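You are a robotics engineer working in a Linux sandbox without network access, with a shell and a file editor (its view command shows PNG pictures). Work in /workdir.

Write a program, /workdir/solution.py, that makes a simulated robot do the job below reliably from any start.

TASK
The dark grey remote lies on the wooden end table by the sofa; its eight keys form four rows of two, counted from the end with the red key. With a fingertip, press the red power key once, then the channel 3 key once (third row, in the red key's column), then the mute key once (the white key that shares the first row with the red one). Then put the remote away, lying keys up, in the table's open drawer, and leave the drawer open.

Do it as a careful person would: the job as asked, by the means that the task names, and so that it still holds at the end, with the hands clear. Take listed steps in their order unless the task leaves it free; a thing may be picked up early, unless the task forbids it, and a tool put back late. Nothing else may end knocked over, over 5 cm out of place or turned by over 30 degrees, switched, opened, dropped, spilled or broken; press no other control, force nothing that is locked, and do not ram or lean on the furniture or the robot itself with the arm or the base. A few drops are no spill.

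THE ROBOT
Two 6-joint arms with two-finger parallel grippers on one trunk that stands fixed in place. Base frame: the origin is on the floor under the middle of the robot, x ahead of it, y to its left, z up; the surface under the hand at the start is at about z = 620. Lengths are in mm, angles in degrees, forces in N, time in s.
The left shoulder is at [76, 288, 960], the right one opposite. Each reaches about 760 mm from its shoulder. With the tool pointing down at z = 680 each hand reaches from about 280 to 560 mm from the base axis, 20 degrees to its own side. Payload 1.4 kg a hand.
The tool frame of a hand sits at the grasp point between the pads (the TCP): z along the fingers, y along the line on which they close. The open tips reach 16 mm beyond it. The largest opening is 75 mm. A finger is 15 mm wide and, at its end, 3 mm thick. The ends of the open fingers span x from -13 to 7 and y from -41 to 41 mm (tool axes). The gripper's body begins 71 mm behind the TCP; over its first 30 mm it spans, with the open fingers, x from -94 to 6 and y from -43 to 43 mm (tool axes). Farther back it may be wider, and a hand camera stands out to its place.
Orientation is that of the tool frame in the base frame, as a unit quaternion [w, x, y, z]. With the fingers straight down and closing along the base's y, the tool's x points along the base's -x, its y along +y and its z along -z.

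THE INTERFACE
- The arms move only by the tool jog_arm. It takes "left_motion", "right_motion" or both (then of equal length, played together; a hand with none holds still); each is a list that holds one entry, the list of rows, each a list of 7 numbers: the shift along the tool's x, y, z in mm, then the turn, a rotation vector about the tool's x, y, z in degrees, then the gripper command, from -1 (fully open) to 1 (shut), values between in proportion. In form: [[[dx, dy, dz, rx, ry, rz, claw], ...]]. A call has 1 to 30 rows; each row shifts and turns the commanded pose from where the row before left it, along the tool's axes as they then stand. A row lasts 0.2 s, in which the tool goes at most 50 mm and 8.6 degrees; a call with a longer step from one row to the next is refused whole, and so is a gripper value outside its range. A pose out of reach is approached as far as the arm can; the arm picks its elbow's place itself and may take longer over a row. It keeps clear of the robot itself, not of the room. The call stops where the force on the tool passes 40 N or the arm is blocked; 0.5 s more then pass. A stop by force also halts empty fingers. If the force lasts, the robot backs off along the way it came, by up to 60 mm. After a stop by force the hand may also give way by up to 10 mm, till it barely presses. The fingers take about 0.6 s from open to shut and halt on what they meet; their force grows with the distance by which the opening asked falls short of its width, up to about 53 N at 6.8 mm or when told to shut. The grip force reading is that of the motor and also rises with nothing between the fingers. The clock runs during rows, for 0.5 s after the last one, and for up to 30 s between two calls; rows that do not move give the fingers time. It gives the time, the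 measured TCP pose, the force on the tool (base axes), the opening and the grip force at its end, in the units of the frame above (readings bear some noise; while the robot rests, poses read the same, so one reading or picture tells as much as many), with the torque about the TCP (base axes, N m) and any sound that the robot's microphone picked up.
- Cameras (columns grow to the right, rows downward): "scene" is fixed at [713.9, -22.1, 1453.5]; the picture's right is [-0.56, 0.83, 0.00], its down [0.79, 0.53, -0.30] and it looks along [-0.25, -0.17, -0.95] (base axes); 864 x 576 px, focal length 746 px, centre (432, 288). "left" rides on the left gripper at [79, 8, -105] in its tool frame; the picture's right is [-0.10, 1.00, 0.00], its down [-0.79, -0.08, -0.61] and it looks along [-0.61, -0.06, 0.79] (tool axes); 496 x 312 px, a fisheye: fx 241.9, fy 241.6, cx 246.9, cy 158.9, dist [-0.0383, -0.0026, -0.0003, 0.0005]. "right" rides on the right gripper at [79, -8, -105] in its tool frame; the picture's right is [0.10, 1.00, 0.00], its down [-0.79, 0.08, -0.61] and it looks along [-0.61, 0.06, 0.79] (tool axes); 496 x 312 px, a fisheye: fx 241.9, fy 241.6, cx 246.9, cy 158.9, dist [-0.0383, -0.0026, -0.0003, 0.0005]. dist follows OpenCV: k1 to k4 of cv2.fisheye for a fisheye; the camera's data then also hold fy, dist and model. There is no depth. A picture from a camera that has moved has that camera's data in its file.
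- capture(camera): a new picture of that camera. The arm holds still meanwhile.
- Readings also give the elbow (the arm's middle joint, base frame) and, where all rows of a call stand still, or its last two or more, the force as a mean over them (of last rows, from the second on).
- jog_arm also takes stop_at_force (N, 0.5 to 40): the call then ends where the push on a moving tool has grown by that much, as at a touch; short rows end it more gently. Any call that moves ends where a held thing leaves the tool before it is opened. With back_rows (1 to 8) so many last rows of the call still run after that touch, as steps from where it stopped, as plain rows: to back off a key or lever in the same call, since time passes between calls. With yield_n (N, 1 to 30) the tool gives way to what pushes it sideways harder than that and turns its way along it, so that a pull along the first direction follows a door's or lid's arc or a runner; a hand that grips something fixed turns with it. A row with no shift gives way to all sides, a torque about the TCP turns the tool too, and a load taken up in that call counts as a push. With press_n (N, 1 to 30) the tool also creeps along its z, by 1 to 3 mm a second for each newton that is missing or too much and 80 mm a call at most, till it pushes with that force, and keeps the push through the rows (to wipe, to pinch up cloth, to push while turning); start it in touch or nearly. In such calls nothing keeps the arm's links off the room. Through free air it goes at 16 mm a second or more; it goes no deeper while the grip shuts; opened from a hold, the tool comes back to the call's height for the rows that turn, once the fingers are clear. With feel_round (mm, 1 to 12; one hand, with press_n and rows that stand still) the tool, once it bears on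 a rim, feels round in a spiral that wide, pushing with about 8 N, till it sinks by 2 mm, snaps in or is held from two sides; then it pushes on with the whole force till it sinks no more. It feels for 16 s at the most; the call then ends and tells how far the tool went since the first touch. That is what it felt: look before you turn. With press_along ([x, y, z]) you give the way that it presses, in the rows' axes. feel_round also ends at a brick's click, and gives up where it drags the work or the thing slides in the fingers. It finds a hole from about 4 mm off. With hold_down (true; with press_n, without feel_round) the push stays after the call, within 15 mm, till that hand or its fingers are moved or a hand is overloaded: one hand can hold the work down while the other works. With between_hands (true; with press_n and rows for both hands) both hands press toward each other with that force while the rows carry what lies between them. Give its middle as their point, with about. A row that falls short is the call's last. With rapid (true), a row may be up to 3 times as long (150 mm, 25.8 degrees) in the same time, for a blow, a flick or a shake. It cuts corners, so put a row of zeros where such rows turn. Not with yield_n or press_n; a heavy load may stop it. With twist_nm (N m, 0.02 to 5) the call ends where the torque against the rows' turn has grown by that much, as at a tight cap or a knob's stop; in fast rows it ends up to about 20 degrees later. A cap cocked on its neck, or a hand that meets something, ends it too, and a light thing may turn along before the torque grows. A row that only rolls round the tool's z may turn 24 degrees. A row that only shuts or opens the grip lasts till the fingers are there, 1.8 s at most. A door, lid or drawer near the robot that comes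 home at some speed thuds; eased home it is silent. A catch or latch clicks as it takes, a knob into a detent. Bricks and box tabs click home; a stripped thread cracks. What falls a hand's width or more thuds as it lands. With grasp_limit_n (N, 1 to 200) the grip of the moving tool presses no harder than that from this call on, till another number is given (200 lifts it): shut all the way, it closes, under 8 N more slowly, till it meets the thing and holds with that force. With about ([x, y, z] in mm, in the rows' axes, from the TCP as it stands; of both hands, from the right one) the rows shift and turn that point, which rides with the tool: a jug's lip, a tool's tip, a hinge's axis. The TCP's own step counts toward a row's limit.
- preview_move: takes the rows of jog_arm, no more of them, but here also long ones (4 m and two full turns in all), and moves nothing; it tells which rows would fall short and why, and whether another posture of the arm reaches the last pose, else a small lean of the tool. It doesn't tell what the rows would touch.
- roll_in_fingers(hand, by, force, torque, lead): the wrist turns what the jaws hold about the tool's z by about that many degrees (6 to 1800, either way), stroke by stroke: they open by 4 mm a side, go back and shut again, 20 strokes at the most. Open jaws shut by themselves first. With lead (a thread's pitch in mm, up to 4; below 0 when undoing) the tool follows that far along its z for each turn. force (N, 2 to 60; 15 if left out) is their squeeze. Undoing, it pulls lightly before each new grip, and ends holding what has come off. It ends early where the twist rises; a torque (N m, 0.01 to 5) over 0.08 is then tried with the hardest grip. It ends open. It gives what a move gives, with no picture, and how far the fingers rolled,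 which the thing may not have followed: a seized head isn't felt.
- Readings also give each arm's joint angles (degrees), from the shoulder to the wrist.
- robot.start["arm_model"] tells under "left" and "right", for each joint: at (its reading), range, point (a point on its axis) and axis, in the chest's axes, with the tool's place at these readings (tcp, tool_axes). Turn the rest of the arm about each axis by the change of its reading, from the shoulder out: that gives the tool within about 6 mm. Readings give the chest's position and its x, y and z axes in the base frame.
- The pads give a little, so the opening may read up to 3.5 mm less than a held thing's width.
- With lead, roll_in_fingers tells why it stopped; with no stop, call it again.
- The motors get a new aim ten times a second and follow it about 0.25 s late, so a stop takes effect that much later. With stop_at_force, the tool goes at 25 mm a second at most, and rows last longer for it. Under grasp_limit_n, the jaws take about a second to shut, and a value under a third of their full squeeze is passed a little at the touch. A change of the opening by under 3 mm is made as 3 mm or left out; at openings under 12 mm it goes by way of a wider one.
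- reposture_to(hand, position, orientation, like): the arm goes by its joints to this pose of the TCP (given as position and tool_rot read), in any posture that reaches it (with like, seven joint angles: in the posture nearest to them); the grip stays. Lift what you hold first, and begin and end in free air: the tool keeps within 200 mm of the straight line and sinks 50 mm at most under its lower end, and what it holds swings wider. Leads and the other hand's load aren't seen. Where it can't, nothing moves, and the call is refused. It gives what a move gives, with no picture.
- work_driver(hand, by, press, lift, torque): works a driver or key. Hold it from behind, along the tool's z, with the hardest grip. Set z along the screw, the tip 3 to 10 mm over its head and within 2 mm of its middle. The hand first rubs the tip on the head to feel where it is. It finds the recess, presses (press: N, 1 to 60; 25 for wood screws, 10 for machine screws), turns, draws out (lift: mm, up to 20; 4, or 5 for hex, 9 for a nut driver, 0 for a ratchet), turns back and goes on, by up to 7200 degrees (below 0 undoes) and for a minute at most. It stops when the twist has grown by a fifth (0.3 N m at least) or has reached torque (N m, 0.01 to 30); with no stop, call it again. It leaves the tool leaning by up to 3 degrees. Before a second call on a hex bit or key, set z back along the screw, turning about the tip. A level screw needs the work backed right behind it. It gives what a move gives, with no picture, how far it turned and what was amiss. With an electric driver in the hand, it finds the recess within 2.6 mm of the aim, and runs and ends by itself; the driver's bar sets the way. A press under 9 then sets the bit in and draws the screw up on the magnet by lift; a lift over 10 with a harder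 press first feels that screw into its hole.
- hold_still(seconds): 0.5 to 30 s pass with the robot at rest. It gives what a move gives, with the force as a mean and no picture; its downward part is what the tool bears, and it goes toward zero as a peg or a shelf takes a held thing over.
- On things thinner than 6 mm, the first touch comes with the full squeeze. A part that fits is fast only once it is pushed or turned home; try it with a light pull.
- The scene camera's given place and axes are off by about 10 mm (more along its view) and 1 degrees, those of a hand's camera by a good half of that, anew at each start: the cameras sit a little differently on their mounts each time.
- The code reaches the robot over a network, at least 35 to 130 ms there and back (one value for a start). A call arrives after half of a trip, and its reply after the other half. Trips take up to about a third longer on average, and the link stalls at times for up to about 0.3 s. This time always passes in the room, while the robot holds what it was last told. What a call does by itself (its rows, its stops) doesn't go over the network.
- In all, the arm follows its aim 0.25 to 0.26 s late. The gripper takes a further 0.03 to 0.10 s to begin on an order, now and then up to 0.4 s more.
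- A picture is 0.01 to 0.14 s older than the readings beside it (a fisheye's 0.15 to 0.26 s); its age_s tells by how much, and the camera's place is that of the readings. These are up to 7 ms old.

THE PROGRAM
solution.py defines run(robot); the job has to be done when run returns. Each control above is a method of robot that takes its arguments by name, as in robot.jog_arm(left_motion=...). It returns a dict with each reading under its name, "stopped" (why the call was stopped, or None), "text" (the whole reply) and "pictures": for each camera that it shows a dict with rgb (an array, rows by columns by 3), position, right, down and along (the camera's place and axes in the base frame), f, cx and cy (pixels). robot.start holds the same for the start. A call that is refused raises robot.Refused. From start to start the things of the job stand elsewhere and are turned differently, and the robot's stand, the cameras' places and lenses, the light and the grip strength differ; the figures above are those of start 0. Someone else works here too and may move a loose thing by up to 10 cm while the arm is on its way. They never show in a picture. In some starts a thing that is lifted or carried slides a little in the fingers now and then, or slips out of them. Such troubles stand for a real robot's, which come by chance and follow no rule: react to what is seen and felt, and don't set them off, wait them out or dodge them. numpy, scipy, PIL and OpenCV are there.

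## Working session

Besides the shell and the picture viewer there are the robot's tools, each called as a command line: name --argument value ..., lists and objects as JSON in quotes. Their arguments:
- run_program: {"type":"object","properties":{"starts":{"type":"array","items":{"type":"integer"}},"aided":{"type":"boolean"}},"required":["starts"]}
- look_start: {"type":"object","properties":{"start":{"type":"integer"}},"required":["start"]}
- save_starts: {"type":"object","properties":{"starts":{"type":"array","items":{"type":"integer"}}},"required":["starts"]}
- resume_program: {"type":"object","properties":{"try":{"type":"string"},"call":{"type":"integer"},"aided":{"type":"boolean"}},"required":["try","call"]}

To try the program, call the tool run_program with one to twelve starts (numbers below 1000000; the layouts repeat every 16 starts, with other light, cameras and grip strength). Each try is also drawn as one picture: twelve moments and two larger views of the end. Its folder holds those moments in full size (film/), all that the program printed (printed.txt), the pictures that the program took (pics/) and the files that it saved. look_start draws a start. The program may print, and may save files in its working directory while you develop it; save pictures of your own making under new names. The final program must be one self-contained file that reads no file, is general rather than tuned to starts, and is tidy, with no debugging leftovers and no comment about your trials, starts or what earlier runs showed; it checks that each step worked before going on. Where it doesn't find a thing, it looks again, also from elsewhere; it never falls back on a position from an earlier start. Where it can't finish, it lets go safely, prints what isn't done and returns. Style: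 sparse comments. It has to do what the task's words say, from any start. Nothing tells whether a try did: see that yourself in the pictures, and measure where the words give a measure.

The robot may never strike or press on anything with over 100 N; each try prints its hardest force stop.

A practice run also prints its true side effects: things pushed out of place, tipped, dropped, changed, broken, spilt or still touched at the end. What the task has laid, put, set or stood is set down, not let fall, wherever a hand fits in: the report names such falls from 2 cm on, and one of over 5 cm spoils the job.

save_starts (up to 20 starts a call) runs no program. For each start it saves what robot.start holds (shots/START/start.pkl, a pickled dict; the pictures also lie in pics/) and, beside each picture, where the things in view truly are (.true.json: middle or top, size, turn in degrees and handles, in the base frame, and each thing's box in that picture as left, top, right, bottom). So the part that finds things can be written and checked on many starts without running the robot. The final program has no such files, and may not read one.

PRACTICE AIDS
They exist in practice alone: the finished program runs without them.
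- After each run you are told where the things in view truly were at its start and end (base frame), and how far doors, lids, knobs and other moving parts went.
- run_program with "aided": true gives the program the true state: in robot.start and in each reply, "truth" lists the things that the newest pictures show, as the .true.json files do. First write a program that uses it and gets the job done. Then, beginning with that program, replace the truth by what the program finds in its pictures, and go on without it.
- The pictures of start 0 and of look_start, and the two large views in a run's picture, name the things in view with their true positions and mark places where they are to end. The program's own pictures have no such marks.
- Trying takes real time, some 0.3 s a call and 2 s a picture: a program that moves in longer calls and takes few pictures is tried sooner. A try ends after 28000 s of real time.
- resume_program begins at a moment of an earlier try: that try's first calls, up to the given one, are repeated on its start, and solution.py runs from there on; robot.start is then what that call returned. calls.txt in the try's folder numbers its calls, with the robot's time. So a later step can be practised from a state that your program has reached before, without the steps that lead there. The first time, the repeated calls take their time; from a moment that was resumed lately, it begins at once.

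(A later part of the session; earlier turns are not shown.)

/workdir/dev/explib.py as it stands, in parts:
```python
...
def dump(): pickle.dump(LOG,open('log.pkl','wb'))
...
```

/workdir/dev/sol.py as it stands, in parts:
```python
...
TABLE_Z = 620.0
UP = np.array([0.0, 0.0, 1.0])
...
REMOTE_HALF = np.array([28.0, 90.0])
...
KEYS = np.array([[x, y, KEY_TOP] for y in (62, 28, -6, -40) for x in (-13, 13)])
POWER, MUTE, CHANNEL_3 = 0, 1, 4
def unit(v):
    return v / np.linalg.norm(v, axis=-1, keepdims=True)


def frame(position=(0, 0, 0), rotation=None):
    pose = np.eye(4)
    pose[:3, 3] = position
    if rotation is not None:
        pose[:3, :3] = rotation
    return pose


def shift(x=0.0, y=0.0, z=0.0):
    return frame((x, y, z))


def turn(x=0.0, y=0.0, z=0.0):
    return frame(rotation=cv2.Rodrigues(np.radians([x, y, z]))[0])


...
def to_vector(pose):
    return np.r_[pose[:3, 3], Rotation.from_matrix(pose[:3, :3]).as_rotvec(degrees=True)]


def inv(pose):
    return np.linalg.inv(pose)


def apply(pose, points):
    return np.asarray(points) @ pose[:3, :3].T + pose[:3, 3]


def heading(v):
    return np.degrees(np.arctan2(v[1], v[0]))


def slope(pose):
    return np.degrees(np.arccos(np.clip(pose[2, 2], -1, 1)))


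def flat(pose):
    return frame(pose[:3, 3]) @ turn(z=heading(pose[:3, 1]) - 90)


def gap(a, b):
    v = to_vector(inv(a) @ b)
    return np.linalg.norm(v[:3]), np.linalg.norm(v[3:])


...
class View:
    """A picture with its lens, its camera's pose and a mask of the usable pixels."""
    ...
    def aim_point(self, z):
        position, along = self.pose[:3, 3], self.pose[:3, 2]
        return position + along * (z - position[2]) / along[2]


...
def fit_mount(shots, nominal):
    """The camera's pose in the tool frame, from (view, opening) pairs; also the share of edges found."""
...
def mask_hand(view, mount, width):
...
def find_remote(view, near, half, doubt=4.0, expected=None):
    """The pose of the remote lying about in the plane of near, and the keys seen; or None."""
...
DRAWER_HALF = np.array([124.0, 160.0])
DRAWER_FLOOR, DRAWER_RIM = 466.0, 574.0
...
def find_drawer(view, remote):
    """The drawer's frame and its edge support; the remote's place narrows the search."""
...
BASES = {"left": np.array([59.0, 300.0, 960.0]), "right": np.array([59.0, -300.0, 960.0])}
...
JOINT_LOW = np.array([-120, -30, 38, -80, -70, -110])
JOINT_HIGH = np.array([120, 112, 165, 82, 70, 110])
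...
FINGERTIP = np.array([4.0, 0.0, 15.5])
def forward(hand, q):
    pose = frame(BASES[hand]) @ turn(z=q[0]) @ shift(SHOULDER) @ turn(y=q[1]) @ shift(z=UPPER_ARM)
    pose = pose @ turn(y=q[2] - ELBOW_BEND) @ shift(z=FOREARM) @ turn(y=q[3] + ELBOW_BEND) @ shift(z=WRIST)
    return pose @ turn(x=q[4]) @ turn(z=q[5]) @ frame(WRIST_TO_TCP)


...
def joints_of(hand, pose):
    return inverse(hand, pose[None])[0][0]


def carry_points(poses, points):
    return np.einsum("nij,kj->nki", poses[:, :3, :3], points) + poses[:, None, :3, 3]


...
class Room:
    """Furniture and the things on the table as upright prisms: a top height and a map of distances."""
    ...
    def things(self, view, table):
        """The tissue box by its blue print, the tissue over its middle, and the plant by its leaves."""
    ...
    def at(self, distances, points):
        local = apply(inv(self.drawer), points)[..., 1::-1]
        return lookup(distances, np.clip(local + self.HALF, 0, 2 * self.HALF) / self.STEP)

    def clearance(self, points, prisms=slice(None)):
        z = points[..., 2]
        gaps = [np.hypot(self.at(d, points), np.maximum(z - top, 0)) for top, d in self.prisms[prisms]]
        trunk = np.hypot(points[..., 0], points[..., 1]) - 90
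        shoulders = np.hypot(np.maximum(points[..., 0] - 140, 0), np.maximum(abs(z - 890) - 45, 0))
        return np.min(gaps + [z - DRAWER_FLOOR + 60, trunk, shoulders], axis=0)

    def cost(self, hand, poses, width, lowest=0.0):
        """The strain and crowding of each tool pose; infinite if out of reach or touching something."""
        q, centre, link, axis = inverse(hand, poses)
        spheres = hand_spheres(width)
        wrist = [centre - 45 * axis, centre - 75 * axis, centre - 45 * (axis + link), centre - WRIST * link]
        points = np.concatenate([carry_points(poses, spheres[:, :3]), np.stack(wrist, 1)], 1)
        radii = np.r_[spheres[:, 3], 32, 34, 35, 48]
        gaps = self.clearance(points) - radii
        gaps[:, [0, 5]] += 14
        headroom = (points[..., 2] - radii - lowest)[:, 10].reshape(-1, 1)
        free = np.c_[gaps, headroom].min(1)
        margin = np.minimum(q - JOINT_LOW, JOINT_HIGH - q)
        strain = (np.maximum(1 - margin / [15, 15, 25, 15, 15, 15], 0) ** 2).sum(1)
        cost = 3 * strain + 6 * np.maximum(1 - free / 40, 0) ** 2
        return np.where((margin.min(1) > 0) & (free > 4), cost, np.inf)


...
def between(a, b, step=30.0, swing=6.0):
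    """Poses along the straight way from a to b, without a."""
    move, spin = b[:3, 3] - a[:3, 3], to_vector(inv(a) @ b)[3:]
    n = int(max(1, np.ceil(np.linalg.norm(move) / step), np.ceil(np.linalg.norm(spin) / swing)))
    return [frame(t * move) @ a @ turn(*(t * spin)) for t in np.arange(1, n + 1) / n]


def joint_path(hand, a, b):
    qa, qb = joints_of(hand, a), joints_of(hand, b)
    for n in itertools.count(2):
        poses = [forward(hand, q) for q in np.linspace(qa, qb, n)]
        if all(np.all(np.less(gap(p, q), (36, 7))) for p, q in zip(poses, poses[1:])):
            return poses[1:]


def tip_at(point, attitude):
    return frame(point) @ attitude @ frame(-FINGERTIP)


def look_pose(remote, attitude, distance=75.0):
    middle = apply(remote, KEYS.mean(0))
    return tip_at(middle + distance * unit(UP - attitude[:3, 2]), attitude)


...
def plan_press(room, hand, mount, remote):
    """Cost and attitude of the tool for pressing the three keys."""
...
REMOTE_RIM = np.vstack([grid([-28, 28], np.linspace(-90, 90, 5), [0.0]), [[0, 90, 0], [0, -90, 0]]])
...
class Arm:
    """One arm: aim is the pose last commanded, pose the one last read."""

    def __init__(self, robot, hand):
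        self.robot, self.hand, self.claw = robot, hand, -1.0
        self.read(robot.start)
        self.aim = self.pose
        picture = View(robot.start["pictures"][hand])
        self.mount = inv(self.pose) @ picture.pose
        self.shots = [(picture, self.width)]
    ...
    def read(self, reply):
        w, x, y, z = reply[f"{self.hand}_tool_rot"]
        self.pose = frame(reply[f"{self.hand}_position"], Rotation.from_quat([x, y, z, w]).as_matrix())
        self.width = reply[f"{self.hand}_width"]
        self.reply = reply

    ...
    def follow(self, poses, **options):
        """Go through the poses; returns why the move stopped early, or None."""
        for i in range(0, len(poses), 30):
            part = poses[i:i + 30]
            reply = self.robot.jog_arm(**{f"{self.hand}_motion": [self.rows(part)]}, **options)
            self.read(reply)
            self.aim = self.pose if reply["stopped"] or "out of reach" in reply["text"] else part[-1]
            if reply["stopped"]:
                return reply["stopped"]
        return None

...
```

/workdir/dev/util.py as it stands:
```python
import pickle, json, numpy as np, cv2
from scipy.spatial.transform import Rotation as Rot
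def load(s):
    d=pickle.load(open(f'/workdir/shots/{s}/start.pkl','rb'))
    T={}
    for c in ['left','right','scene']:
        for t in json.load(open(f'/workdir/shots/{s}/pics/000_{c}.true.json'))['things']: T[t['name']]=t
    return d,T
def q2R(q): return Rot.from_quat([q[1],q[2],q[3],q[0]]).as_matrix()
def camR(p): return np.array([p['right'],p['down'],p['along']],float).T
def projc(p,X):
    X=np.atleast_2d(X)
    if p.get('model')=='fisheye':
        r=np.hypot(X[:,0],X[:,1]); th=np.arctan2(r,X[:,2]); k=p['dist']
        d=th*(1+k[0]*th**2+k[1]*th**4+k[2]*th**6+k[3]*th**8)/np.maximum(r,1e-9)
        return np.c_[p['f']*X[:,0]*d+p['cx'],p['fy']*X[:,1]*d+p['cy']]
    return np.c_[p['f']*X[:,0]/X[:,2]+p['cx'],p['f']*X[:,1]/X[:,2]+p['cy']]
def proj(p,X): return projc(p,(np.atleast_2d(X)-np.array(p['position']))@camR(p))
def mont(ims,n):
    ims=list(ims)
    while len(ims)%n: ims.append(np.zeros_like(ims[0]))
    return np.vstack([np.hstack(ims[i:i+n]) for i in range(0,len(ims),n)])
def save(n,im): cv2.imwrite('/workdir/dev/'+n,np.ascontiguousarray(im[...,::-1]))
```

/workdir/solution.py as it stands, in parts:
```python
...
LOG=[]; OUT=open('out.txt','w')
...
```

```bash
cd /workdir; python3 -c "
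import json
d=json.load(open('shots/0/pics/000_scene.true.json'))
for t in d['things']: print(t)
print({k:v for k,v in d.items() if k!='things'})
"; ls runs/005_start12 runs/005_start12/film; cat runs/005_start12/out.txt | cut -c1-260; head -30 dev/t_find.py
```

```text
{'name': 'remote power key', 'centre': [612.0, -200.0, 641.0], 'handles': [[612.0, -200.0, 642.0]], 'moves': 'slides', 'axis': [0.0, 0.0, -1.0], 'now': -0.0, 'shut_open': [0.0, 2.0], 'box': [349, 349, 363, 363]}
{'name': 'remote channel three key', 'centre': [660.0, -153.0, 641.0], 'handles': [[660.0, -153.0, 642.0]], 'moves': 'slides', 'axis': [0.0, 0.0, -1.0], 'now': -0.0, 'shut_open': [0.0, 2.0], 'box': [358, 409, 373, 424]}
{'name': 'remote mute key', 'centre': [593.0, -182.0, 641.0], 'handles': [[593.0, -182.0, 642.0]], 'moves': 'slides', 'axis': [0.0, 0.0, -1.0], 'now': -0.0, 'shut_open': [0.0, 2.0], 'box': [372, 344, 387, 359]}
{'name': 'television remote', 'centre': [647.0, -148.0, 629.0], 'size': [56.0, 180.0, 18.0], 'yaw': 134.0, 'tilt': 0, 'foot_top_z': [620.0, 638.0], 'box': [341, 328, 417, 499]}
{'name': 'inside of the end table drawer', 'top': [410.0, -134.0, 466.0], 'size': [316.0, 400.0], 'yaw': -135.0}
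{'name': 'paper tissue', 'centre': [544.0, -382.0, 736.0], 'size': [104.0, 38.0, 142.0], 'yaw': -108.0, 'tilt': 0, 'foot_top_z': [665.0, 807.0], 'box': [198, 132, 288, 252]}
{'name': 'tissue box', 'centre': [544.0, -382.0, 655.0], 'size': [235.0, 117.0, 70.0], 'yaw': -108.0, 'tilt': 0, 'foot_top_z': [620.0, 690.0], 'box': [152, 108, 364, 335]}
{'name': 'remote channel two key', 'centre': [618.0, -158.0, 641.0], 'handles': [[618.0, -158.0, 642.0]], 'moves': 'slides', 'axis': [0.0, 0.0, -1.0], 'now': -0.0, 'shut_open': [0.0, 2.0], 'box': [377, 374, 392, 389]}
{'name': 'remote channel one key', 'centre': [636.0, -177.0, 641.0], 'handles': [[636.0, -177.0, 642.0]], 'moves': 'slides', 'axis': [0.0, 0.0, -1.0], 'now': -0.0, 'shut_open': [0.0, 2.0], 'box': [353, 379, 368, 393]}
{'name': 'rooted pothos cutting', 'centre': [756.0, -452.0, 727.0], 'size': [282.0, 273.0, 208.0], 'yaw': 135.0, 'tilt': 0, 'foot_top_z': [624.0, 831.0], 'box': [0, 173, 209, 454]}
{'name': 'remote channel four key', 'centre': [642.0, -134.0, 641.0], 'handles': [[642.0, -134.0, 642.0]], 'moves': 'slides', 'axis': [0.0, 0.0, -1.0], 'now': -0.0, 'shut_open': [0.0, 2.0], 'box': [382, 405, 397, 420]}
{'name': 'cutting jar', 'centre': [757.0, -453.0, 673.0], 'size': [72.0, 70.0, 105.0], 'yaw': 135.0, 'tilt': 0, 'foot_top_z': [620.0, 725.0], 'box': [31, 294, 134, 372]}
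{'name': 'remote next key', 'centre': [667.0, -111.0, 641.0], 'handles': [[667.0, -111.0, 642.0]], 'moves': 'slides', 'axis': [0.0, 0.0, -1.0], 'now': -0.0, 'shut_open': [0.0, 2.0], 'box': [387, 436, 403, 451]}
{'name': 'remote back key', 'centre': [685.0, -129.0, 641.0], 'handles': [[685.0, -129.0, 642.0]], 'moves': 'slides', 'axis': [0.0, 0.0, -1.0], 'now': -0.0, 'shut_open': [0.0, 2.0], 'box': [363, 441, 378, 456]}
{'name': 'end table drawer', 'centre': [368.0, -92.0, 501.0], 'handles': [[236.0, 40.0, 521.0]], 'moves': 'slides', 'axis': [-0.71, 0.71, 0.0], 'now': 310.0, 'shut_open': [0.0, 315.0], 'box': [439, 108, 721, 415]}
{'time_s': 0.0}
runs/005_start12:
calls.txt
film
film.png
out.txt
pics
printed.txt
solution.py

runs/005_start12/film:
00_0s.png
01_10s.png
02_10s.png
03_18s.png
04_23s.png
05_30s.png
06_35s.png
07_40s.png
08_45s.png
09_51s.png
10_57s.png
11_57s.png
True
[461.  434.  615.9]
servo 0 [ 1.2  2.  -3.3]
servo 0 [-2.8  1.3 -2. ]
servo 0 [0.2 2.  1.6]
servo 0 [ 0.3  2.  -1. ]
servo 0 [0.2 0.2 0.4]
 down [ 0.8 -0.2  3. ] [ 0.2 -3.   5.1] [-4.4, -1.5, 1.8] None [] ({'power': 0.6}, array([0.9, 0. , 3. ]))
 down [ 0.9 -0.1  1.9] [ 0.2 -3.1  6.5] [-8.1, -2.9, 4.4] None ['heard: click'] ({'power': 1.3}, array([0.8, 0. , 2.7]))
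 down [ 0.6 -0.3  1.4] [ 0.3 -2.8  8.5] [-4.5, -1.6, 4.6] None [] ({'power': 1.9}, array([0.9, 0. , 1.9]))
 down [ 0.  -0.   1.3] [ 0.9 -2.7 10.9] [-6.0, -1.4, 5.3] None [] ({'power': 2.0}, array([1. , 0.1, 1.7]))
 down [-0.8  0.3  1.1] [ 1.7 -2.5 13.2] [-5.7, -2.3, 6.4] None [] ({'power': 2.0}, array([0.8, 0.1, 1.6]))
 down [-2.2  0.7  1.1] [ 3.1 -2.1 15.7] [-5.7, -1.5, 7.7] None [] ({'power': 2.0}, array([0.5, 0.1, 1.4]))
 down [-3.   1.   0.9] [ 3.9 -1.8 17.9] [-6.3, -2.8, 9.1] None [] ({'power': 2.0}, array([0.5, 0.1, 1.5]))
 down [-3.9  2.1  0.8] [ 5.3 -2.2 20.3] [-4.4, -1.2, 9.7] None [] ({'power': 2.0}, array([0.5, 0.1, 1.4]))
 down [-4.7  1.5  0.8] [ 5.6 -1.2 22.8] [-3.9, -1.6, 10.1] None [] ({'power': 2.0}, array([0.6, 0.1, 1.4]))
 down [-6.   2.5  0.5] [ 7.2 -1.3 25. ] [-6.3, -2.3, 12.3] None [] ({'power': 2.0}, array([0.6, 0.1, 1.5]))
 up []
servo 4 [ 4.9 -0.1 -1.3]
servo 4 [-0.5 -2.2 -2.2]
servo 4 [-0.6 -0.6  0.2]
 stroke None time: 49.8
left_position: [473.9, 450.5, 696.2]
left_tool_rot: [0.129, -0.158, 0.979, 0.023]
left_ft_force: [4.3, 1.3, -2.6]
left_moment: [0.04, -0.06, 0.0]
left_width: 0.0
left_finger_force: 36.8
left_joint angles: [-19.8, 54.9, 0.0, 91.9, 18.2, 89.9, -1.5]
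left_elbow: [281.9, 380.0, 1112.0]
right_position: [77.0, -493.7, 973.4]
right_tool_rot: [0.019, 0.675, 0.737, -0.02]
right_ft_force: [1.1, 1.5, -0.1]
right_moment: [-0.01, 0.0, -0.04]
right_width: 75.1
right_finger_force: 0.0
right_joint angles: [-84.8, -10.2, 0.0, 114.8, 72.3, 90.2, 0.1]
right_elbow: [57.9, -272.9, 1219.9]
left joints allow a turn about the tool's z of: [120.0, -120.0]
a touch in row 5; it went on from row 17
chest position: [-0.0, -0.2, 960.1]
chest axes: [[1.0, 0.0, 0.0], [0.0, 1.0, 0.0], [0.0, 0.0, 1.0]]
heard: click [ 0.3  0.7 41.4]
servo 1 [ -1.8  -0.2 -37.4]
servo 1 [ 0.3  1.3 -0.9]
 plain None ['heard: click'] [ 1.8  2.1 23.8]
from sol import *
from util import load,save,mont,pickle
import time,sys
np.set_printoptions(precision=1,suppress=True,linewidth=200)
def dframe(T):
    t=T['inside of the end table drawer']; return frame(np.array(t['top'])*[1,1,0])@turn(z=t['yaw']-90)@shift(79)
def rframe(T):
    t=T['television remote']; return frame(np.array(t['centre'])-[0,0,9])@turn(z=t['yaw'])
if __name__=='__main__':
  for s in range(36):
    d,T=load(s); v=View(d['pictures']['scene']); t0=time.time()
    f=find_remote(v,frame(v.aim_point(TABLE_Z)),500,doubt=1.); t1=time.time()
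    if f is None: print(s,'NONE'); continue
    D,sup=find_drawer(v,f[0])
    e=f[0][:3,3]; c=v.pose[:3,3]; e=c+(e-c)*(620-c[2])/(e[2]-c[2])
    print(s,len(f[1]),f[0][:3,3]-rframe(T)[:3,3],(e-rframe(T)[:3,3])[:2],to_vector(inv(rframe(T))@f[0])[3:],'| drawer',(D-dframe(T))[:2,3],round(to_vector(inv(dframe(T))@D)[5],1),round(sup,2),round(t1-t0,1),round(time.time()-t1,1))
```

View /workdir/start0/pics/000_scene.png

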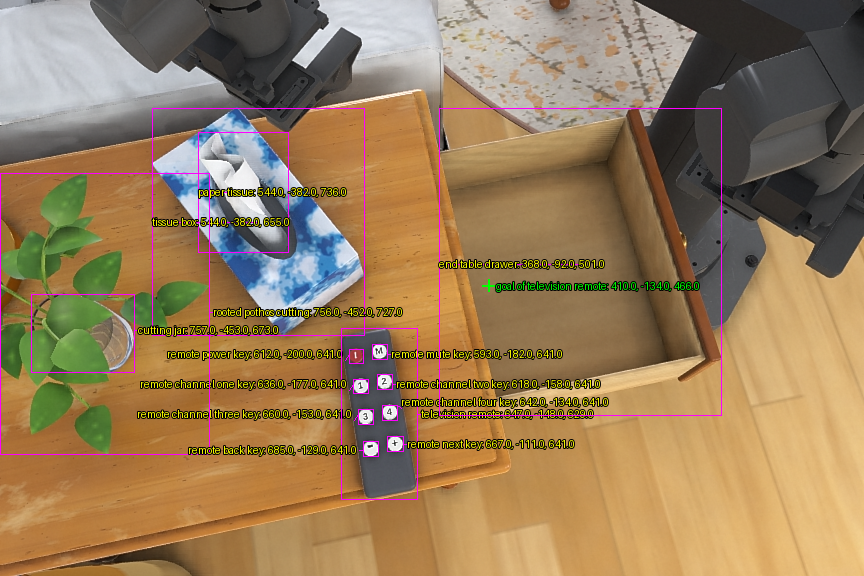

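```bash
cd /workdir/dev; cp p3.py p3_old.py; cp p4.py p4_old.py
python3 - <<'E'
s=open('p3.py').read()
s=s.replace('''    def cost(self, hand, poses, width, lowest=0.0):
        """The strain and crowding of each tool pose; infinite if out of reach or touching something."""
        q, centre''','''    def margins(self, hand, poses, width, lowest=0.0):
        """For each tool pose, how far the joints are from their limits and the hand from other things."""
        q, centre''')
s=s.replace('''        free = np.c_[gaps, headroom].min(1)
        margin = np.minimum(q - JOINT_LOW, JOINT_HIGH - q)
''','''        return np.minimum(q - JOINT_LOW, JOINT_HIGH - q), np.c_[gaps, headroom].min(1)

    def cost(self, hand, poses, width, lowest=0.0):
        """The strain and crowding of each tool pose; infinite if out of reach or touching something."""
        margin, free = self.margins(hand, poses, width, lowest)
''')
s=s.replace('''def tip_at(point''','''def folded(hand, swing):
    return forward(hand, [swing, -10, 115, 72, 0, 0])


def plan_route(room, hand, goal):
    """A clear way from the folded arm to the goal, both ends included."""
    best = np.inf, None
    for rise, back in itertools.product((0, 30, 60, 100, 150, 200), (0, 40, 90, 150)):
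        inward = unit((goal[:3, 3] - BASES[hand]) * [1, 1, 0])
        station = frame(rise * UP - back * inward) @ goal
        start = folded(hand, joints_of(hand, station)[0])
        if joints_of(hand, station)[2] < JOINT_LOW[2] - 10:
            continue
        way = np.array([start] + joint_path(hand, start, station) + between(station, goal, 20))
        margin, free = room.margins(hand, way, 75)
        free = np.minimum(free, room.clearance(carry_points(way, [FINGERTIP])[:, 0]) - 40)
        cost = np.sum(np.maximum(1 - free / 70, 0) ** 3) + np.sum(np.maximum(-margin, 0)) + len(way) / 30
        if cost < best[0]:
            best = cost, way
    return list(best[1])


def tip_at(point''')
open('p3.py','w').write(s)
E
cat > p4.py <<'E'


# ---------------------------------------------------------------- moving

class GiveUp(Exception):
    pass


class Arm:
    """One arm: aim is the pose last commanded, pose the one last read."""

    def __init__(self, robot, hand):
        self.robot, self.hand, self.claw, self.clicks = robot, hand, -1.0, 0
        self.read(robot.start)
        self.aim = self.pose
        picture = View(robot.start["pictures"][hand])
        self.mount = inv(self.pose) @ picture.pose
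        self.shots = [(picture, self.width)]
        self.calibrated = False

    def read(self, reply):
        w, x, y, z = reply[f"{self.hand}_tool_rot"]
        self.pose = frame(reply[f"{self.hand}_position"], Rotation.from_quat([x, y, z, w]).as_matrix())
        self.width = reply[f"{self.hand}_width"]
        self.clicks += reply["text"].count("click")

    def follow(self, poses):
        """Go through the poses; False if the move was cut short."""
        for i in range(0, len(poses), 30):
            part = list(poses[i:i + 30])
            rows = [[*map(float, to_vector(inv(a) @ b)), self.claw] for a, b in zip([self.aim] + part, part)]
            reply = self.robot.jog_arm(**{f"{self.hand}_motion": [rows]})
            self.read(reply)
            self.aim = self.pose if reply["stopped"] or "out of reach" in reply["text"] else part[-1]
            if reply["stopped"]:
                return False
        return True

    def go(self, *poses, step=30.0):
        return self.follow([p for a, b in zip((self.aim,) + poses, poses) for p in between(a, b, step)])

    def swing(self, *poses):
        return self.follow([p for a, b in zip((self.aim,) + poses, poses) for p in joint_path(self.hand, a, b)])

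    def aim_for(self, pose):
        """The command that brings the soft joints to the pose, if they trail as they do now."""
        trail = to_vector(inv(self.pose) @ self.aim)
        return frame(self.aim[:3, 3] - self.pose[:3, 3]) @ pose @ turn(*trail[3:])

    def set_opening(self, width):
        self.claw = float(1 - width / 37.5)
        self.follow([self.aim] * 3)

    def view(self):
        view = View(self.robot.capture(camera=self.hand)["pictures"][self.hand], self.pose @ self.mount)
        mask_hand(view, self.mount, self.width)
        return view

    def calibrate(self):
        """Learn where the camera sits from the look of the open and the shut fingers."""
        for width in (75, 0):
            self.set_opening(width)
            self.shots = self.shots[-2:] + [(self.view(), self.width)]
        mount, share = fit_mount(self.shots, self.mount)
        if share > 0.55:
            self.mount, self.calibrated = mount, True

    def tip(self):
        return apply(self.pose, FINGERTIP)


# ---------------------------------------------------------------- the job

class Job:
    def __init__(self, robot):
        self.robot = robot
        self.arms = {hand: Arm(robot, hand) for hand in BASES}
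        self.arm = None
        self.room = self.drawer = None
        self.remote = self.surveyed = self.planned = None
        self.attitude = self.grip = None
        self.offsets = []

    # -- looking

    def park(self, swing=85):
        if self.arm:
            self.arm.go(shift(z=35) @ self.arm.aim)
            self.arm.go(*plan_route(self.room, self.arm.hand, self.arm.aim)[::-1], step=45)
            self.arm = self.attitude = None
        for hand, arm in self.arms.items():
            aside = folded(hand, swing * np.sign(BASES[hand][1]))
            if gap(arm.aim, aside)[0] > 30 and not arm.swing(folded(hand, joints_of(hand, arm.aim)[0]), aside):
                raise GiveUp(f"the {hand} arm met something on its way aside")

    def search_by_hand(self):
        for hand, swing in itertools.product(BASES, (0, -35, 35)):
            arm = self.arms[hand]
            arm.swing(folded(hand, swing), forward(hand, [swing, 25, 85, 65, 0, 0]))
            view = arm.view()
            found = find_remote(view, frame(view.aim_point(TABLE_Z)), 350)
            self.park()
            if found:
                return found[0]
        raise GiveUp("the remote isn't to be seen lying keys up")

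    def survey(self):
        """With the arms aside, find the remote, the drawer and the things around them."""
        last_seen = self.remote if self.arm else None
        for swing in (85, 105):
            self.park(swing)
            view = View(self.robot.capture(camera="scene")["pictures"]["scene"])
            found = find_remote(view, frame(view.aim_point(TABLE_Z)), 500, doubt=1.0)
            if found:
                break
        remote = flat(found[0] if found else self.search_by_hand())
        ground = min((TABLE_Z, DRAWER_FLOOR), key=lambda z: abs(z - remote[2, 3]))
        ray = remote[:3, 3] - view.pose[:3, 3]
        levelled = frame(ray * (ground - remote[2, 3]) / ray[2])
        self.surveyed = levelled @ remote
        if found:
            view.pose = levelled @ view.pose
        if self.drawer is None:
            self.drawer, support = find_drawer(view, self.surveyed)
            if support < 0.35:
                raise GiveUp("the open drawer isn't to be seen")
        self.room = Room(self.drawer, view)
        self.remote = self.align(last_seen) @ self.surveyed

    def align(self, seen):
        """Correct the scene camera's view of the room by where a hand's camera has seen the remote."""
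        if seen is not None and np.all(np.less(gap(flat(seen), self.surveyed), (45, 7))):
            self.offsets.append((seen - self.surveyed)[:2, 3])
        offset = shift(*np.median(self.offsets, axis=0)) if self.offsets else frame()
        self.room.drawer = offset @ self.drawer
        return offset

    def look(self, doubt=3.0):
        """Update the remote's pose from the hand's camera; False if it isn't seen."""
        view = self.arm.view()
        found = find_remote(view, self.remote, 120, doubt, self.remote) or find_remote(view, flat(self.remote), 260)
        if found:
            self.remote = found[0]
        return bool(found)

    def in_place(self, reach=20):
        return np.all(np.less(gap(flat(self.remote), flat(self.planned)), (reach, 10)))

    def approach(self, hand, pose, width):
        """Bring a hand near the remote; False if that doesn't lie where it was seen."""
        self.arm, self.planned = self.arms[hand], self.remote
        way = plan_route(self.room, hand, pose)
        if not (self.arm.swing(way[0]) and self.arm.go(*way[1:], step=45)):
            return False
        for _ in range(3):
            if not self.arm.calibrated:
                self.arm.calibrate()
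        self.arm.set_opening(width)
        if not self.look():
            self.arm.go(shift(z=30) @ self.arm.aim)
            if not self.look():
                return False
        self.align(self.remote)
        found, self.planned = self.in_place(45), self.remote
        return found

    def hover(self, target, tolerance):
        """Bring the tool from above to a pose that depends on the remote's, correcting by sight."""
        arm = self.arm
        for tries, height in enumerate([18] + [0] * 9):
            goal = arm.aim_for(shift(z=height) @ target())
            over = shift(z=18) @ goal
            way = between(arm.aim, shift(z=max(over[2, 3] - arm.aim[2, 3], 0)) @ arm.aim)
            way += between(way[-1], over) + between(over, goal, 7)
            if not (arm.follow(way) and self.look() and self.in_place()):
                return False
            miss = apply(target(), FINGERTIP) - arm.tip()
            if not height and np.hypot(*miss[:2]) < tolerance * (1 + tries / 9) and abs(miss[2]) < 6:
                return True
        return False

    # -- pressing

    def press(self, key):
        if self.attitude is None:
            plans = {hand: plan_press(self.room, hand, arm.mount, self.remote) for hand, arm in self.arms.items()}
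            hand = min(plans, key=lambda h: plans[h][0])
            if np.isinf(plans[hand][0]):
                raise GiveUp("the keys are out of reach")
            if not self.approach(hand, look_pose(self.remote, plans[hand][1]), 0):
                return False
            self.attitude = plans[hand][1]
        arm, clicks = self.arm, self.arm.clicks
        if not self.hover(lambda: tip_at(apply(self.remote, KEYS[key]) + 12 * UP, self.attitude), 1.5):
            return False
        top, spot = arm.aim, arm.tip()
        arm.go(shift(z=apply(self.remote, KEYS[key])[2] - 2 - spot[2]) @ arm.aim, step=4)
        for _ in range(12):
            clicked = arm.clicks > clicks
            arm.go(shift(*np.clip(spot - arm.tip(), -1, 1)[:2], -3.5) @ arm.aim)
            if clicked:
                break
        on_key = self.look() and np.linalg.norm(arm.tip() - apply(self.remote, KEYS[key])) < 6
        arm.go(shift(z=20) @ top, step=15)
        return arm.clicks > clicks or on_key

    # -- putting away

    def stowed(self):
        corners = apply(inv(self.room.drawer) @ self.remote, REMOTE_RIM)
        return (abs(self.remote[2, 3] - DRAWER_FLOOR) < 20 and slope(self.remote) < 10
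                and np.all(abs(corners[:, :2]) < DRAWER_HALF + 25))

    def holding(self):
        return self.grip is not None and abs(self.arm.width - 2 * REMOTE_HALF[0]) < 8

    def feel_grip(self):
        """Check that the remote is still held, and see how it sits in the fingers."""
        if not self.holding():
            return False
        self.remote = self.arm.pose @ inv(self.grip)
        if self.look(doubt=20.0):
            self.grip = inv(self.remote) @ self.arm.pose
        return True

    def pick_up(self):
        plans = {hand: plan_grip(self.room, hand, self.remote) for hand in self.arms}
        hand = min(plans, key=lambda h: plans[h][0])
        grip = plans[hand][1]
        if grip is None:
            raise GiveUp("no hand can bring the remote to the drawer")
        if not self.approach(hand, shift(z=75) @ self.remote @ grip, 75):
            return False
        arm = self.arm
        if not self.hover(lambda: shift(z=30) @ self.remote @ grip, 2.0):
            return False
        for _ in range(4):
            height = (arm.pose - self.remote @ grip)[2, 3]
            if height < 2:
                break
            if not (arm.go(shift(z=-height) @ arm.aim, step=5) and self.look() and self.in_place()):
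                return False
        self.grip = inv(self.remote) @ arm.pose
        arm.set_opening(0)
        return self.feel_grip() and arm.go(shift(z=35) @ arm.aim, step=10) and self.feel_grip()

    def carry(self):
        arm = self.arm
        _, way, spot = plan_carry(self.room, arm.hand, self.grip, self.remote)
        if way is None:
            return False
        if not (arm.go(*[arm.aim_for(p @ self.grip) for p in way]) and self.feel_grip()):
            return False
        for height in (way[-1][2, 3] - DRAWER_FLOOR, 85, 25):
            goal = shift(z=height) @ spot
            if not (arm.go(arm.aim_for(goal @ self.grip), step=15) and self.feel_grip()):
                return False
        return True

    def set_down(self, ground):
        """Lower the remote till the ground bears it, let go and draw the hand back."""
        arm = self.arm
        height = (arm.pose @ inv(self.grip))[2, 3] - ground
        arm.go(shift(z=-max(height - 3, 0)) @ arm.aim, step=6)
        stalls = 0
        for _ in range(12):
            z = arm.pose[2, 3]
            arm.go(shift(z=-4) @ arm.aim)
            stalls = stalls + 1 if z - arm.pose[2, 3] < 1.5 else 0
            if stalls == 2 or not self.holding():
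                break
        self.remote = arm.pose @ inv(self.grip)
        arm.go(shift(z=5) @ arm.aim)
        self.grip = None
        arm.set_opening(75)
        arm.go(shift(z=45) @ arm.aim, step=10)
        seen = self.look()
        arm.go(shift(z=max(TABLE_Z + 50 - arm.tip()[2], 0)) @ arm.aim, step=20)
        return seen

    def let_go(self):
        if self.holding():
            below = (self.arm.pose @ inv(self.grip))[None, :3, 3]
            self.set_down(TABLE_Z if self.room.at(self.room.table, below)[0] == 0 else DRAWER_FLOOR)
        elif self.grip is not None:
            self.grip = None
            self.arm.set_opening(75)
            self.arm.go(shift(z=max(TABLE_Z + 50 - self.arm.tip()[2], 0)) @ self.arm.aim, step=20)

    def put_away(self):
        if self.stowed():
            return True
        if self.pick_up() and self.carry():
            return self.set_down(DRAWER_FLOOR) and self.stowed()
        self.let_go()
        return False


def run(robot):
    job = Job(robot)
    steps = [("press the power key", lambda: job.press(POWER), True),
             ("press the channel 3 key", lambda: job.press(CHANNEL_3), False),
             ("press the mute key", lambda: job.press(MUTE), False),
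             ("lay the remote keys up in the drawer", job.put_away, True)]
    try:
        while steps:
            name, step, survey_first = steps[0]
            for tries in range(6):
                if tries or survey_first:
                    job.survey()
                if step():
                    break
            else:
                raise GiveUp("it failed six times")
            print("Done:", steps.pop(0)[0])
    except (GiveUp, robot.Refused) as trouble:
        print(f"Not done ({trouble}):", "; ".join(name for name, _, _ in steps))
    try:
        job.let_go()
        job.park()
    except (GiveUp, robot.Refused) as trouble:
        print(f"Not done ({trouble}): draw the hands back")
E
cat > dbg.py <<'E'


# ---- development logging
import pickle, time, traceback
np.set_printoptions(precision=1, suppress=True, linewidth=220)
OUT = open('out.txt', 'w'); LOG = []; DEPTH = [0]; JOB = [None]; NOW = [0]; TRUTH = {}; NPIC = [0]
def say(*a): print(f'{NOW[0]:6.1f}', ' ' * DEPTH[0], *a, file=OUT, flush=True)
def pz(P): return f'{P[:3,3]} h{heading(P[:3,1])-90:.0f} s{slope(P):.1f}'
def wrap(cls, name, after=None, quiet=False):
    f = getattr(cls, name)
    def g(self, *a, **k):
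        if cls is Job: JOB[0] = self
        if not quiet: say('>', name, *[x for x in a if isinstance(x, (int, str, float))])
        DEPTH[0] += 1
        try: r = f(self, *a, **k)
        finally: DEPTH[0] -= 1
        say('<', name, r if isinstance(r, (bool, np.bool_)) else '', after(self, r, a) if after else '')
        return r
    setattr(cls, name, g)
def tr():
    t = TRUTH.get('television remote'); return f"true {t['centre']} {t['yaw']} t{t['tilt']}" if t else ''
def lk(j, r, a):
    g = inv(j.remote) @ j.arm.pose
    return f'#{NPIC[0]} {pz(j.remote)} tip {apply(g, FINGERTIP)} zax {np.degrees(g[:2,2])} trail {(j.arm.pose-j.arm.aim)[:3,3]} w{j.arm.width} {tr()}'
wrap(Job, 'survey', lambda j, r, a: f'{pz(j.surveyed)} drawer {pz(j.drawer)} off {np.array(j.offsets).ravel()} {tr()}')
wrap(Job, 'look', lk, True)
wrap(Job, 'approach', lambda j, r, a: f'q {joints_of(j.arm.hand,j.arm.aim)} tilt {180-slope(j.arm.aim):.0f} off {np.array(j.offsets).ravel()}')
for n in ('press', 'hover', 'pick_up', 'carry', 'set_down', 'put_away', 'search_by_hand'): wrap(Job, n)
wrap(Arm, 'calibrate', lambda s, r, a: f'{s.calibrated} {s.mount[:3,3]}', True)
_pg, _pc = plan_grip, plan_carry
def plan_grip(room, hand, remote):
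    global plan_carry
    keep, plan_carry = plan_carry, _pc
    c, G = _pg(room, hand, remote); plan_carry = keep
    say('plan_grip', hand, round(c, 1), '' if G is None else f'at {G[1,3]:.0f} pitch {np.degrees(np.arcsin(G[2,0])):.0f} lean {np.degrees(np.arcsin(G[2,1])):.0f}'); return c, G
def plan_carry(room, hand, grip, start):
    r = _pc(room, hand, grip, start)
    say('plan_carry', round(r[0], 1), '' if r[1] is None else f'h{r[1][0][2,3]-620:.0f} n{len(r[1])} spot {pz(inv(room.drawer)@r[2])} abs {r[2][:3,3]} drawer {pz(room.drawer)}'); return r
class Spy:
    def __init__(s, r): s.r, s.start, s.Refused = r, r.start, r.Refused
    def note(s, r):
        t = r.get('truth')
        if t:
            TRUTH.clear()
            for x in (t if isinstance(t, list) else t['things']): TRUTH[x['name']] = x
    def capture(s, **k):
        r = s.r.capture(**k); s.note(r); NPIC[0] += 1; j = JOB[0]; c = k['camera']
        p = dict(r['pictures'][c]); a = j.arms.get(c)
        LOG.append(dict(cam=c, pic=p, truth=dict(TRUTH), remote=j.remote, pose=a and a.pose, mount=a and a.mount, width=a and a.width)); return r
    def jog_arm(s, **k):
        r = s.r.jog_arm(**k); NOW[0] = r['time']
        ex = [l for l in r['text'].split('\n') if not l.startswith(('left_', 'right_', 'time', 'chest', 'left joints', 'right joints'))]
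        h = 'left' if 'left_motion' in k else 'right'; rows = k[h + '_motion'][0]
        if ex or r['stopped'] or len(rows) == 1: say('jog', h, len(rows), r[h + '_position'], r[h + '_ft_force'], r[h + '_width'], r['stopped'] or '', ex or '')
        return r
_run = run
def run(robot):
    try: _run(Spy(robot))
    except Exception: say(traceback.format_exc()); print('CRASH')
    pickle.dump(LOG, open('log.pkl', 'wb'))
E
cat mk.sh; cat > dev.sh <<'E'
cd /workdir/dev; cat p1.py p2.py p3.py p4.py > sol.py; cat sol.py dbg.py > ../solution.py; python3 -c "import ast;ast.parse(open('../solution.py').read())"
E
sh dev.sh; python3 -c "
from util import *
d,T=load(0); print(d.keys()); print(d['text'][:300])
for j in d['arm_model']['left']['joints'] if 'joints' in d['arm_model']['left'] else [d['arm_model']['left']]: print(j)"
```

```text
cd /workdir/dev; cat p1.py p2.py $(ls p3.py p4.py 2>/dev/null) > sol.py
dict_keys(['stopped', 'text', 'time', 'left_position', 'left_tool_rot', 'left_ft_force', 'left_moment', 'left_width', 'left_finger_force', 'left_joint angles', 'left_elbow', 'right_position', 'right_tool_rot', 'right_ft_force', 'right_moment', 'right_width', 'right_finger_force', 'right_joint angles', 'right_elbow', 'chest position', 'chest axes', 'pictures', 'arm_model'])
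time: 0.0
left_position: [330.2, 52.2, 901.1]
left_tool_rot: [0.004, 0.003, 1.0, -0.001]
left_ft_force: [-0.1, -0.6, 0.3]
left_moment: [0.0, -0.02, 0.03]
left_width: 75.0
left_finger_force: 0.1
left_joint angles: [38.4, 29.7, 0.0, 84.9, 65.0, 90.2, 38.1]
left_elbow: [177.9, 206.0, 1189.1]
right_posi
{'at': [38.38, 29.7, 0.0, 84.93, 64.95, 90.24, 38.11], 'range': [[-148.0, 173.0], [-88.0, 118.0], [0.0, 0.0], [2.0, 175.0], [-88.0, 88.0], [2.0, 178.0], [-118.0, 118.0]], 'point': [[60.0, 300.0, -40.9], [75.7, 287.6, 0.0], [75.7, 287.6, 0.0], [178.2, 206.4, 229.3], [372.4, 52.6, 181.8], [403.8, 27.7, 108.1], [373.1, 52.2, 72.5]], 'axis': [[0.0, 0.0, -1.0], [0.6209, 0.7839, 0.0], [0.0, 0.0, 0.0], [0.6209, 0.7839, 0.0], [0.6209, 0.7839, 0.0], [0.7839, -0.6208, 0.0074], [-0.0084, 0.0012, 1.0]], 'slides': [False, False, False, False, False, False, False], 'tcp': [330.2, 52.2, -58.9], 'tool_axes': [[-1.0, 0.0046, -0.0085], [0.0046, 1.0, -0.0012], [0.0084, -0.0012, -1.0]]}
```

run_program --starts '[12]' --aided true

```text
start 12: the program ran to its end; ended at 104 s after 80 calls; force stops 0; side effects: none; picture: runs/006_start12/film.png
truly, at the start (base frame, mm): remote power key middle [507.0, 395.0, 641.0], slid to -0.0 (shut 0.0, open 2.0); remote channel three key middle [469.0, 451.0, 641.0], slid to -0.0 (shut 0.0, open 2.0); remote mute key middle [486.0, 381.0, 641.0], slid to -0.0 (shut 0.0, open 2.0); television remote middle [462.0, 439.0, 629.0], turned -146.0 degrees; inside of the end table drawer top [417.0, 339.0, 466.0], turned -45.0 degrees; remote next key middle [429.0, 465.0, 641.0], slid to -0.0 (shut 0.0, open 2.0); remote channel four key middle [448.0, 437.0, 641.0], slid to -0.0 (shut 0.0, open 2.0); remote back key middle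 [450.0, 480.0, 641.0], slid to -0.0 (shut 0.0, open 2.0); remote channel two key middle [467.0, 409.0, 641.0], slid to -0.0 (shut 0.0, open 2.0); remote channel one key middle [488.0, 423.0, 641.0], slid to -0.0 (shut 0.0, open 2.0); paper tissue middle [665.0, 474.0, 736.0], turned -18.0 degrees; end table drawer middle [375.0, 297.0, 501.0], slid to 310.0 (shut 0.0, open 315.0); tissue box middle [665.0, 474.0, 655.0], turned -18.0 degrees
truly, at the end (base frame, mm): remote power key middle [433.0, 261.0, 487.0], slid to -0.0 (shut 0.0, open 2.0); remote channel three key middle [387.0, 311.0, 487.0], slid to -0.0 (shut 0.0, open 2.0); remote mute key middle [414.0, 244.0, 487.0], slid to -0.0 (shut 0.0, open 2.0); television remote middle [381.0, 298.0, 475.0], turned -137.0 degrees; inside of the end table drawer top [417.0, 339.0, 466.0], turned -45.0 degrees
truly, parts that move: remote power key slides from 0 (shut) to 2 (open) mm: -0 at the start, -0 to 2 on the way, -0 at the end; remote channel three key slides from 0 (shut) to 2 (open) mm: -0 at the start, -0 to 2 on the way, -0 at the end; remote mute key slides from 0 (shut) to 2 (open) mm: -0 at the start, -0 to 1.8 on the way, -0 at the end; remote next key slides from 0 (shut) to 2 (open) mm: -0 at the start, -0 to -0 on the way, -0 at the end; remote channel four key slides from 0 (shut) to 2 (open) mm: -0 at the start, -0 to -0 on the way, -0 at the end; remote back key slides from 0 (shut) to 2 (open) mm: -0 at the start, -0 to -0 on the way, -0 at the end; remote channel two key slides from 0 (shut) to 2 (open) mm: -0 at the start, -0 to -0 on the way, -0 at the end; remote channel one key slides from 0 (shut) to 2 (open) mm: -0 at the start, -0 to -0 on the way, -0 at the end
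Done: press the power key
Done: press the channel 3 key
Done: press the mute key
Done: lay the remote keys up in the drawer
```

```bash
cd /workdir/runs/006_start12; cut -c1-210 out.txt
```

```text
   0.0  > survey
   9.6  < survey  [466.3 438.7 620. ] h-146 s0.0 drawer [359.8 280.1   0. ] h-136 s0.0 off [] true [462.0, 439.0, 629.0] -146.0 t0
   9.6  > press 0
   9.6   > approach left 0
  21.1    < calibrate  True [  81.7    5.2 -108.1]
  22.9    < look True #4 [460.8 434.3 616.3] h-145 s1.0 tip [  1.4   9.9 105.7] zax [-15.2   3.7] trail [2.  0.9 5.7] w0.0 true [462.0, 439.0, 629.0] -146.0 t0
  22.9   < approach True q [17.4 46.7 98.1 20.2 -0.4 -1.4] tilt 15 off [-5.4 -4.4]
  22.9   > hover 1.5
  25.1    < look True #5 [460.1 435.8 616. ] h-145 s1.4 tip [-8.  62.4 50.7] zax [-14.8   3.7] trail [-1.6 -0.   3.8] w0.0 true [462.0, 439.0, 629.0] -146.0 t0
  26.8    < look True #6 [461.8 437.2 615.9] h-145 s1.4 tip [-10.3  63.4  34.5] zax [-15.3   3.5] trail [-1.4 -1.2  4.5] w0.0 true [462.0, 439.0, 629.0] -146.0 t0
  28.5    < look True #7 [460.4 438.1 616. ] h-145 s1.4 tip [-13.2  64.2  34.2] zax [-15.6   3.7] trail [-1.  -1.6  4.5] w0.0 true [462.0, 439.0, 629.0] -146.0 t0
  30.2    < look True #8 [459.9 438.1 616.2] h-144 s1.7 tip [-14.3  62.9  34. ] zax [-15.9   3.7] trail [ 0.4 -1.3  4.6] w0.0 true [462.0, 439.0, 629.0] -146.0 t0
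  30.2   < hover True 
  31.7   jog left 4 [507.8, 395.7, 655.6] [-7.3, -2.3, 4.8] 0.0  ['heard: click']
  32.5   jog left 1 [509.0, 396.2, 655.3] [-8.8, -2.5, 6.7] 0.0  
  32.5   < look True #9 [461.7 438.7 615.4] h-144 s1.6 tip [-12.9  62.4  23.5] zax [-15.6   3.7] trail [ 0.2 -1.2 11. ] w0.0 true [463.0, 439.0, 629.0] -145.0 t0
  33.8  < press True 
  33.8  > press 4
  33.8   > hover 1.5
  35.8    < look True #10 [462.8 436.3 616.9] h-144 s1.5 tip [-19.7  -7.8  62.5] zax [-16.    3.1] trail [3.7 2.6 6. ] w0.0 true [463.0, 439.0, 629.0] -145.0 t0
  37.5    < look True #11 [463.5 436.2 617.2] h-144 s1.4 tip [-6.4 -8.8 30.8] zax [-14.6   3.3] trail [-2.4  1.1  3.1] w0.0 true [463.0, 439.0, 629.0] -145.0 t0
  39.2    < look True #12 [463.5 436.  616.8] h-144 s1.7 tip [-13.6  -4.3  36.7] zax [-15.4   3.5] trail [-0.8  0.5  5.4] w0.0 true [463.0, 439.0, 629.0] -145.0 t0
  39.2   < hover True 
  41.0   jog left 5 [471.4, 448.3, 655.7] [-5.9, -1.5, 5.8] 0.0  ['heard: click']
  41.7   jog left 1 [473.1, 449.2, 655.6] [-7.8, -2.1, 8.1] 0.0  
  41.7   < look True #13 [465.1 437.4 616.9] h-144 s1.6 tip [-13.   -4.4  23.1] zax [-15.4   3.6] trail [-0.6  0.9 12.1] w0.0 true [465.0, 440.0, 629.0] -145.0 t0
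  43.1  < press True 
  43.1  > press 1
  43.1   > hover 1.5
  45.0    < look True #14 [463.2 436.1 615.3] h-144 s1.6 tip [10.6 64.2 61.4] zax [-15.5   3.7] trail [-1.  -0.5  3.2] w0.0 true [465.0, 440.0, 629.0] -145.0 t0
  46.8    < look True #15 [463.4 436.9 615.3] h-144 s1.8 tip [14.  63.1 34.6] zax [-15.7   3.7] trail [-0.9 -0.8  3.8] w0.0 true [465.0, 440.0, 629.0] -145.0 t0
  46.8   < hover True 
  48.3   jog left 4 [487.8, 378.3, 656.1] [-4.7, -0.1, 5.6] 0.0  ['heard: click']
  49.0   jog left 1 [490.3, 379.4, 655.6] [-5.6, -0.5, 5.9] 0.0  
  49.0   < look True #16 [465.7 438.8 615.2] h-144 s0.6 tip [15.1 62.8 23.8] zax [-14.5   4.2] trail [-0.5 -0.1 10.2] w0.0 true [467.0, 440.0, 629.0] -145.0 t0
  50.3  < press True 
  50.3  > survey
  57.5  < survey  [471.2 439.7 620. ] h-145 s0.0 drawer [359.8 280.1   0. ] h-136 s0.0 off [-5.4 -4.4 -5.6 -0.9] true [467.0, 440.0, 629.0] -145.0 t0
  57.5  > put_away
  57.5   > pick_up
  57.5    plan_grip left 1.4 at -0 pitch -5 lean 4
  57.5    plan_grip right inf 
  57.5    > approach left 75
  69.0     < look True #18 [463.8 437.4 615.7] h-144 s1.4 tip [ 0.8 -0.3 90.4] zax [-5.2  4.4] trail [-0.5 -0.2  4.7] w75.1 true [467.0, 440.0, 629.0] -145.0 t0
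  69.0    < approach True q [14.5 51.6 92.8 30.2  3.3 70. ] tilt 6 off [-5.4 -4.4 -5.6 -0.9 -7.4 -2.2]
  69.0    > hover 2.0
  70.8     < look True #19 [464.2 439.6 615.8] h-143 s1.7 tip [ 5.2 -0.3 53.7] zax [-4.1  4.7] trail [-2.1 -2.   4.3] w75.1 true [467.0, 440.0, 629.0] -145.0 t0
  72.5     < look True #20 [464.4 439.6 615.6] h-143 s2.2 tip [ 0.1 -2.3 36.7] zax [-4.3  4.5] trail [-1.1 -1.6  4.5] w75.1 true [467.0, 440.0, 629.0] -145.0 t0
  72.5    < hover True 
  74.7    < look True #21 [464.7 441.  616.2] h-144 s2.6 tip [ 0.6 -2.6  5.9] zax [-4.9  4.8] trail [-1.7 -1.4  4.7] w75.1 true [467.0, 440.0, 629.0] -145.0 t0
  76.7    < look True #22 [465.7 440.6 616.2] h-144 s3.0 tip [-0.8 -2.   5.8] zax [-5.5  4.9] trail [ 0.6 -1.3  4.6] w56.2 true [467.0, 441.0, 629.0] -145.0 t0
  78.2    < look False #23 [459.8 438.3 638.8] h-144 s3.9 tip [-0.8 -2.   5.8] zax [-5.5  4.9] trail [-4.8 -3.4 -7.8] w56.2 true [461.0, 439.0, 651.0] -145.0 t1
  78.2   < pick_up True 
  78.2   > carry
  78.2    plan_carry 0.8 h30 n10 spot [-30.   0. 466.] h0 s0.0 abs [375.6 298.9 466. ] drawer [354.2 277.9   0. ] h-136 s0.0
  81.0    < look False #24 [371.7 300.7 652.5] h-136 s0.6 tip [-0.8 -2.   5.8] zax [-5.5  4.9] trail [-8.5 -1.4 -5.3] w56.2 true [374.0, 301.0, 665.0] -137.0 t2
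  82.0    jog left 1 [375.5, 298.5, 675.1] [-3.6, 1.3, 0.8] 56.2  
  82.0    < look False #25 [375.5 299.6 653.5] h-135 s0.3 tip [-0.8 -2.   5.8] zax [-5.5  4.9] trail [-8.6 -0.8 -1.8] w56.2 true [378.0, 300.0, 667.0] -136.0 t3
  84.1    < look False #26 [378.7 298.8 555. ] h-135 s0.7 tip [-0.8 -2.   5.8] zax [-5.5  4.9] trail [-5.7 -1.   2.3] w56.2 true [381.0, 299.0, 568.0] -136.0 t4
  85.8    < look True #27 [378.1 298.9 490.8] h-135 s1.0 tip [-0.4 -2.2  6.3] zax [-4.6  5. ] trail [-3.8 -1.2  2.5] w56.2 true [380.0, 298.0, 505.0] -137.0 t3
  85.8   < carry True 
  85.8   > set_down 466.0
  88.2    jog left 1 [377.6, 297.3, 486.4] [-0.8, 0.4, 1.0] 56.2  
  88.9    jog left 1 [378.3, 297.6, 484.3] [-2.6, 0.0, 5.4] 56.2  
  89.7    jog left 1 [378.6, 297.2, 484.0] [-4.7, -0.1, 11.0] 56.2  
  90.5    jog left 1 [378.7, 297.1, 483.9] [-4.7, 0.1, 14.4] 56.2  
  91.2    jog left 1 [379.0, 297.2, 484.3] [-0.7, 0.3, 7.8] 56.2  
  94.6    < look True #28 [377.  297.  462.2] h-135 s2.3 tip [ 0.8 -5.1 41.3] zax [-7.7  5.3] trail [-6.3 -0.9 -3.2] w75.1 true [381.0, 298.0, 475.0] -137.0 t0
  97.1   < set_down True 
  97.1  < put_away True 
```

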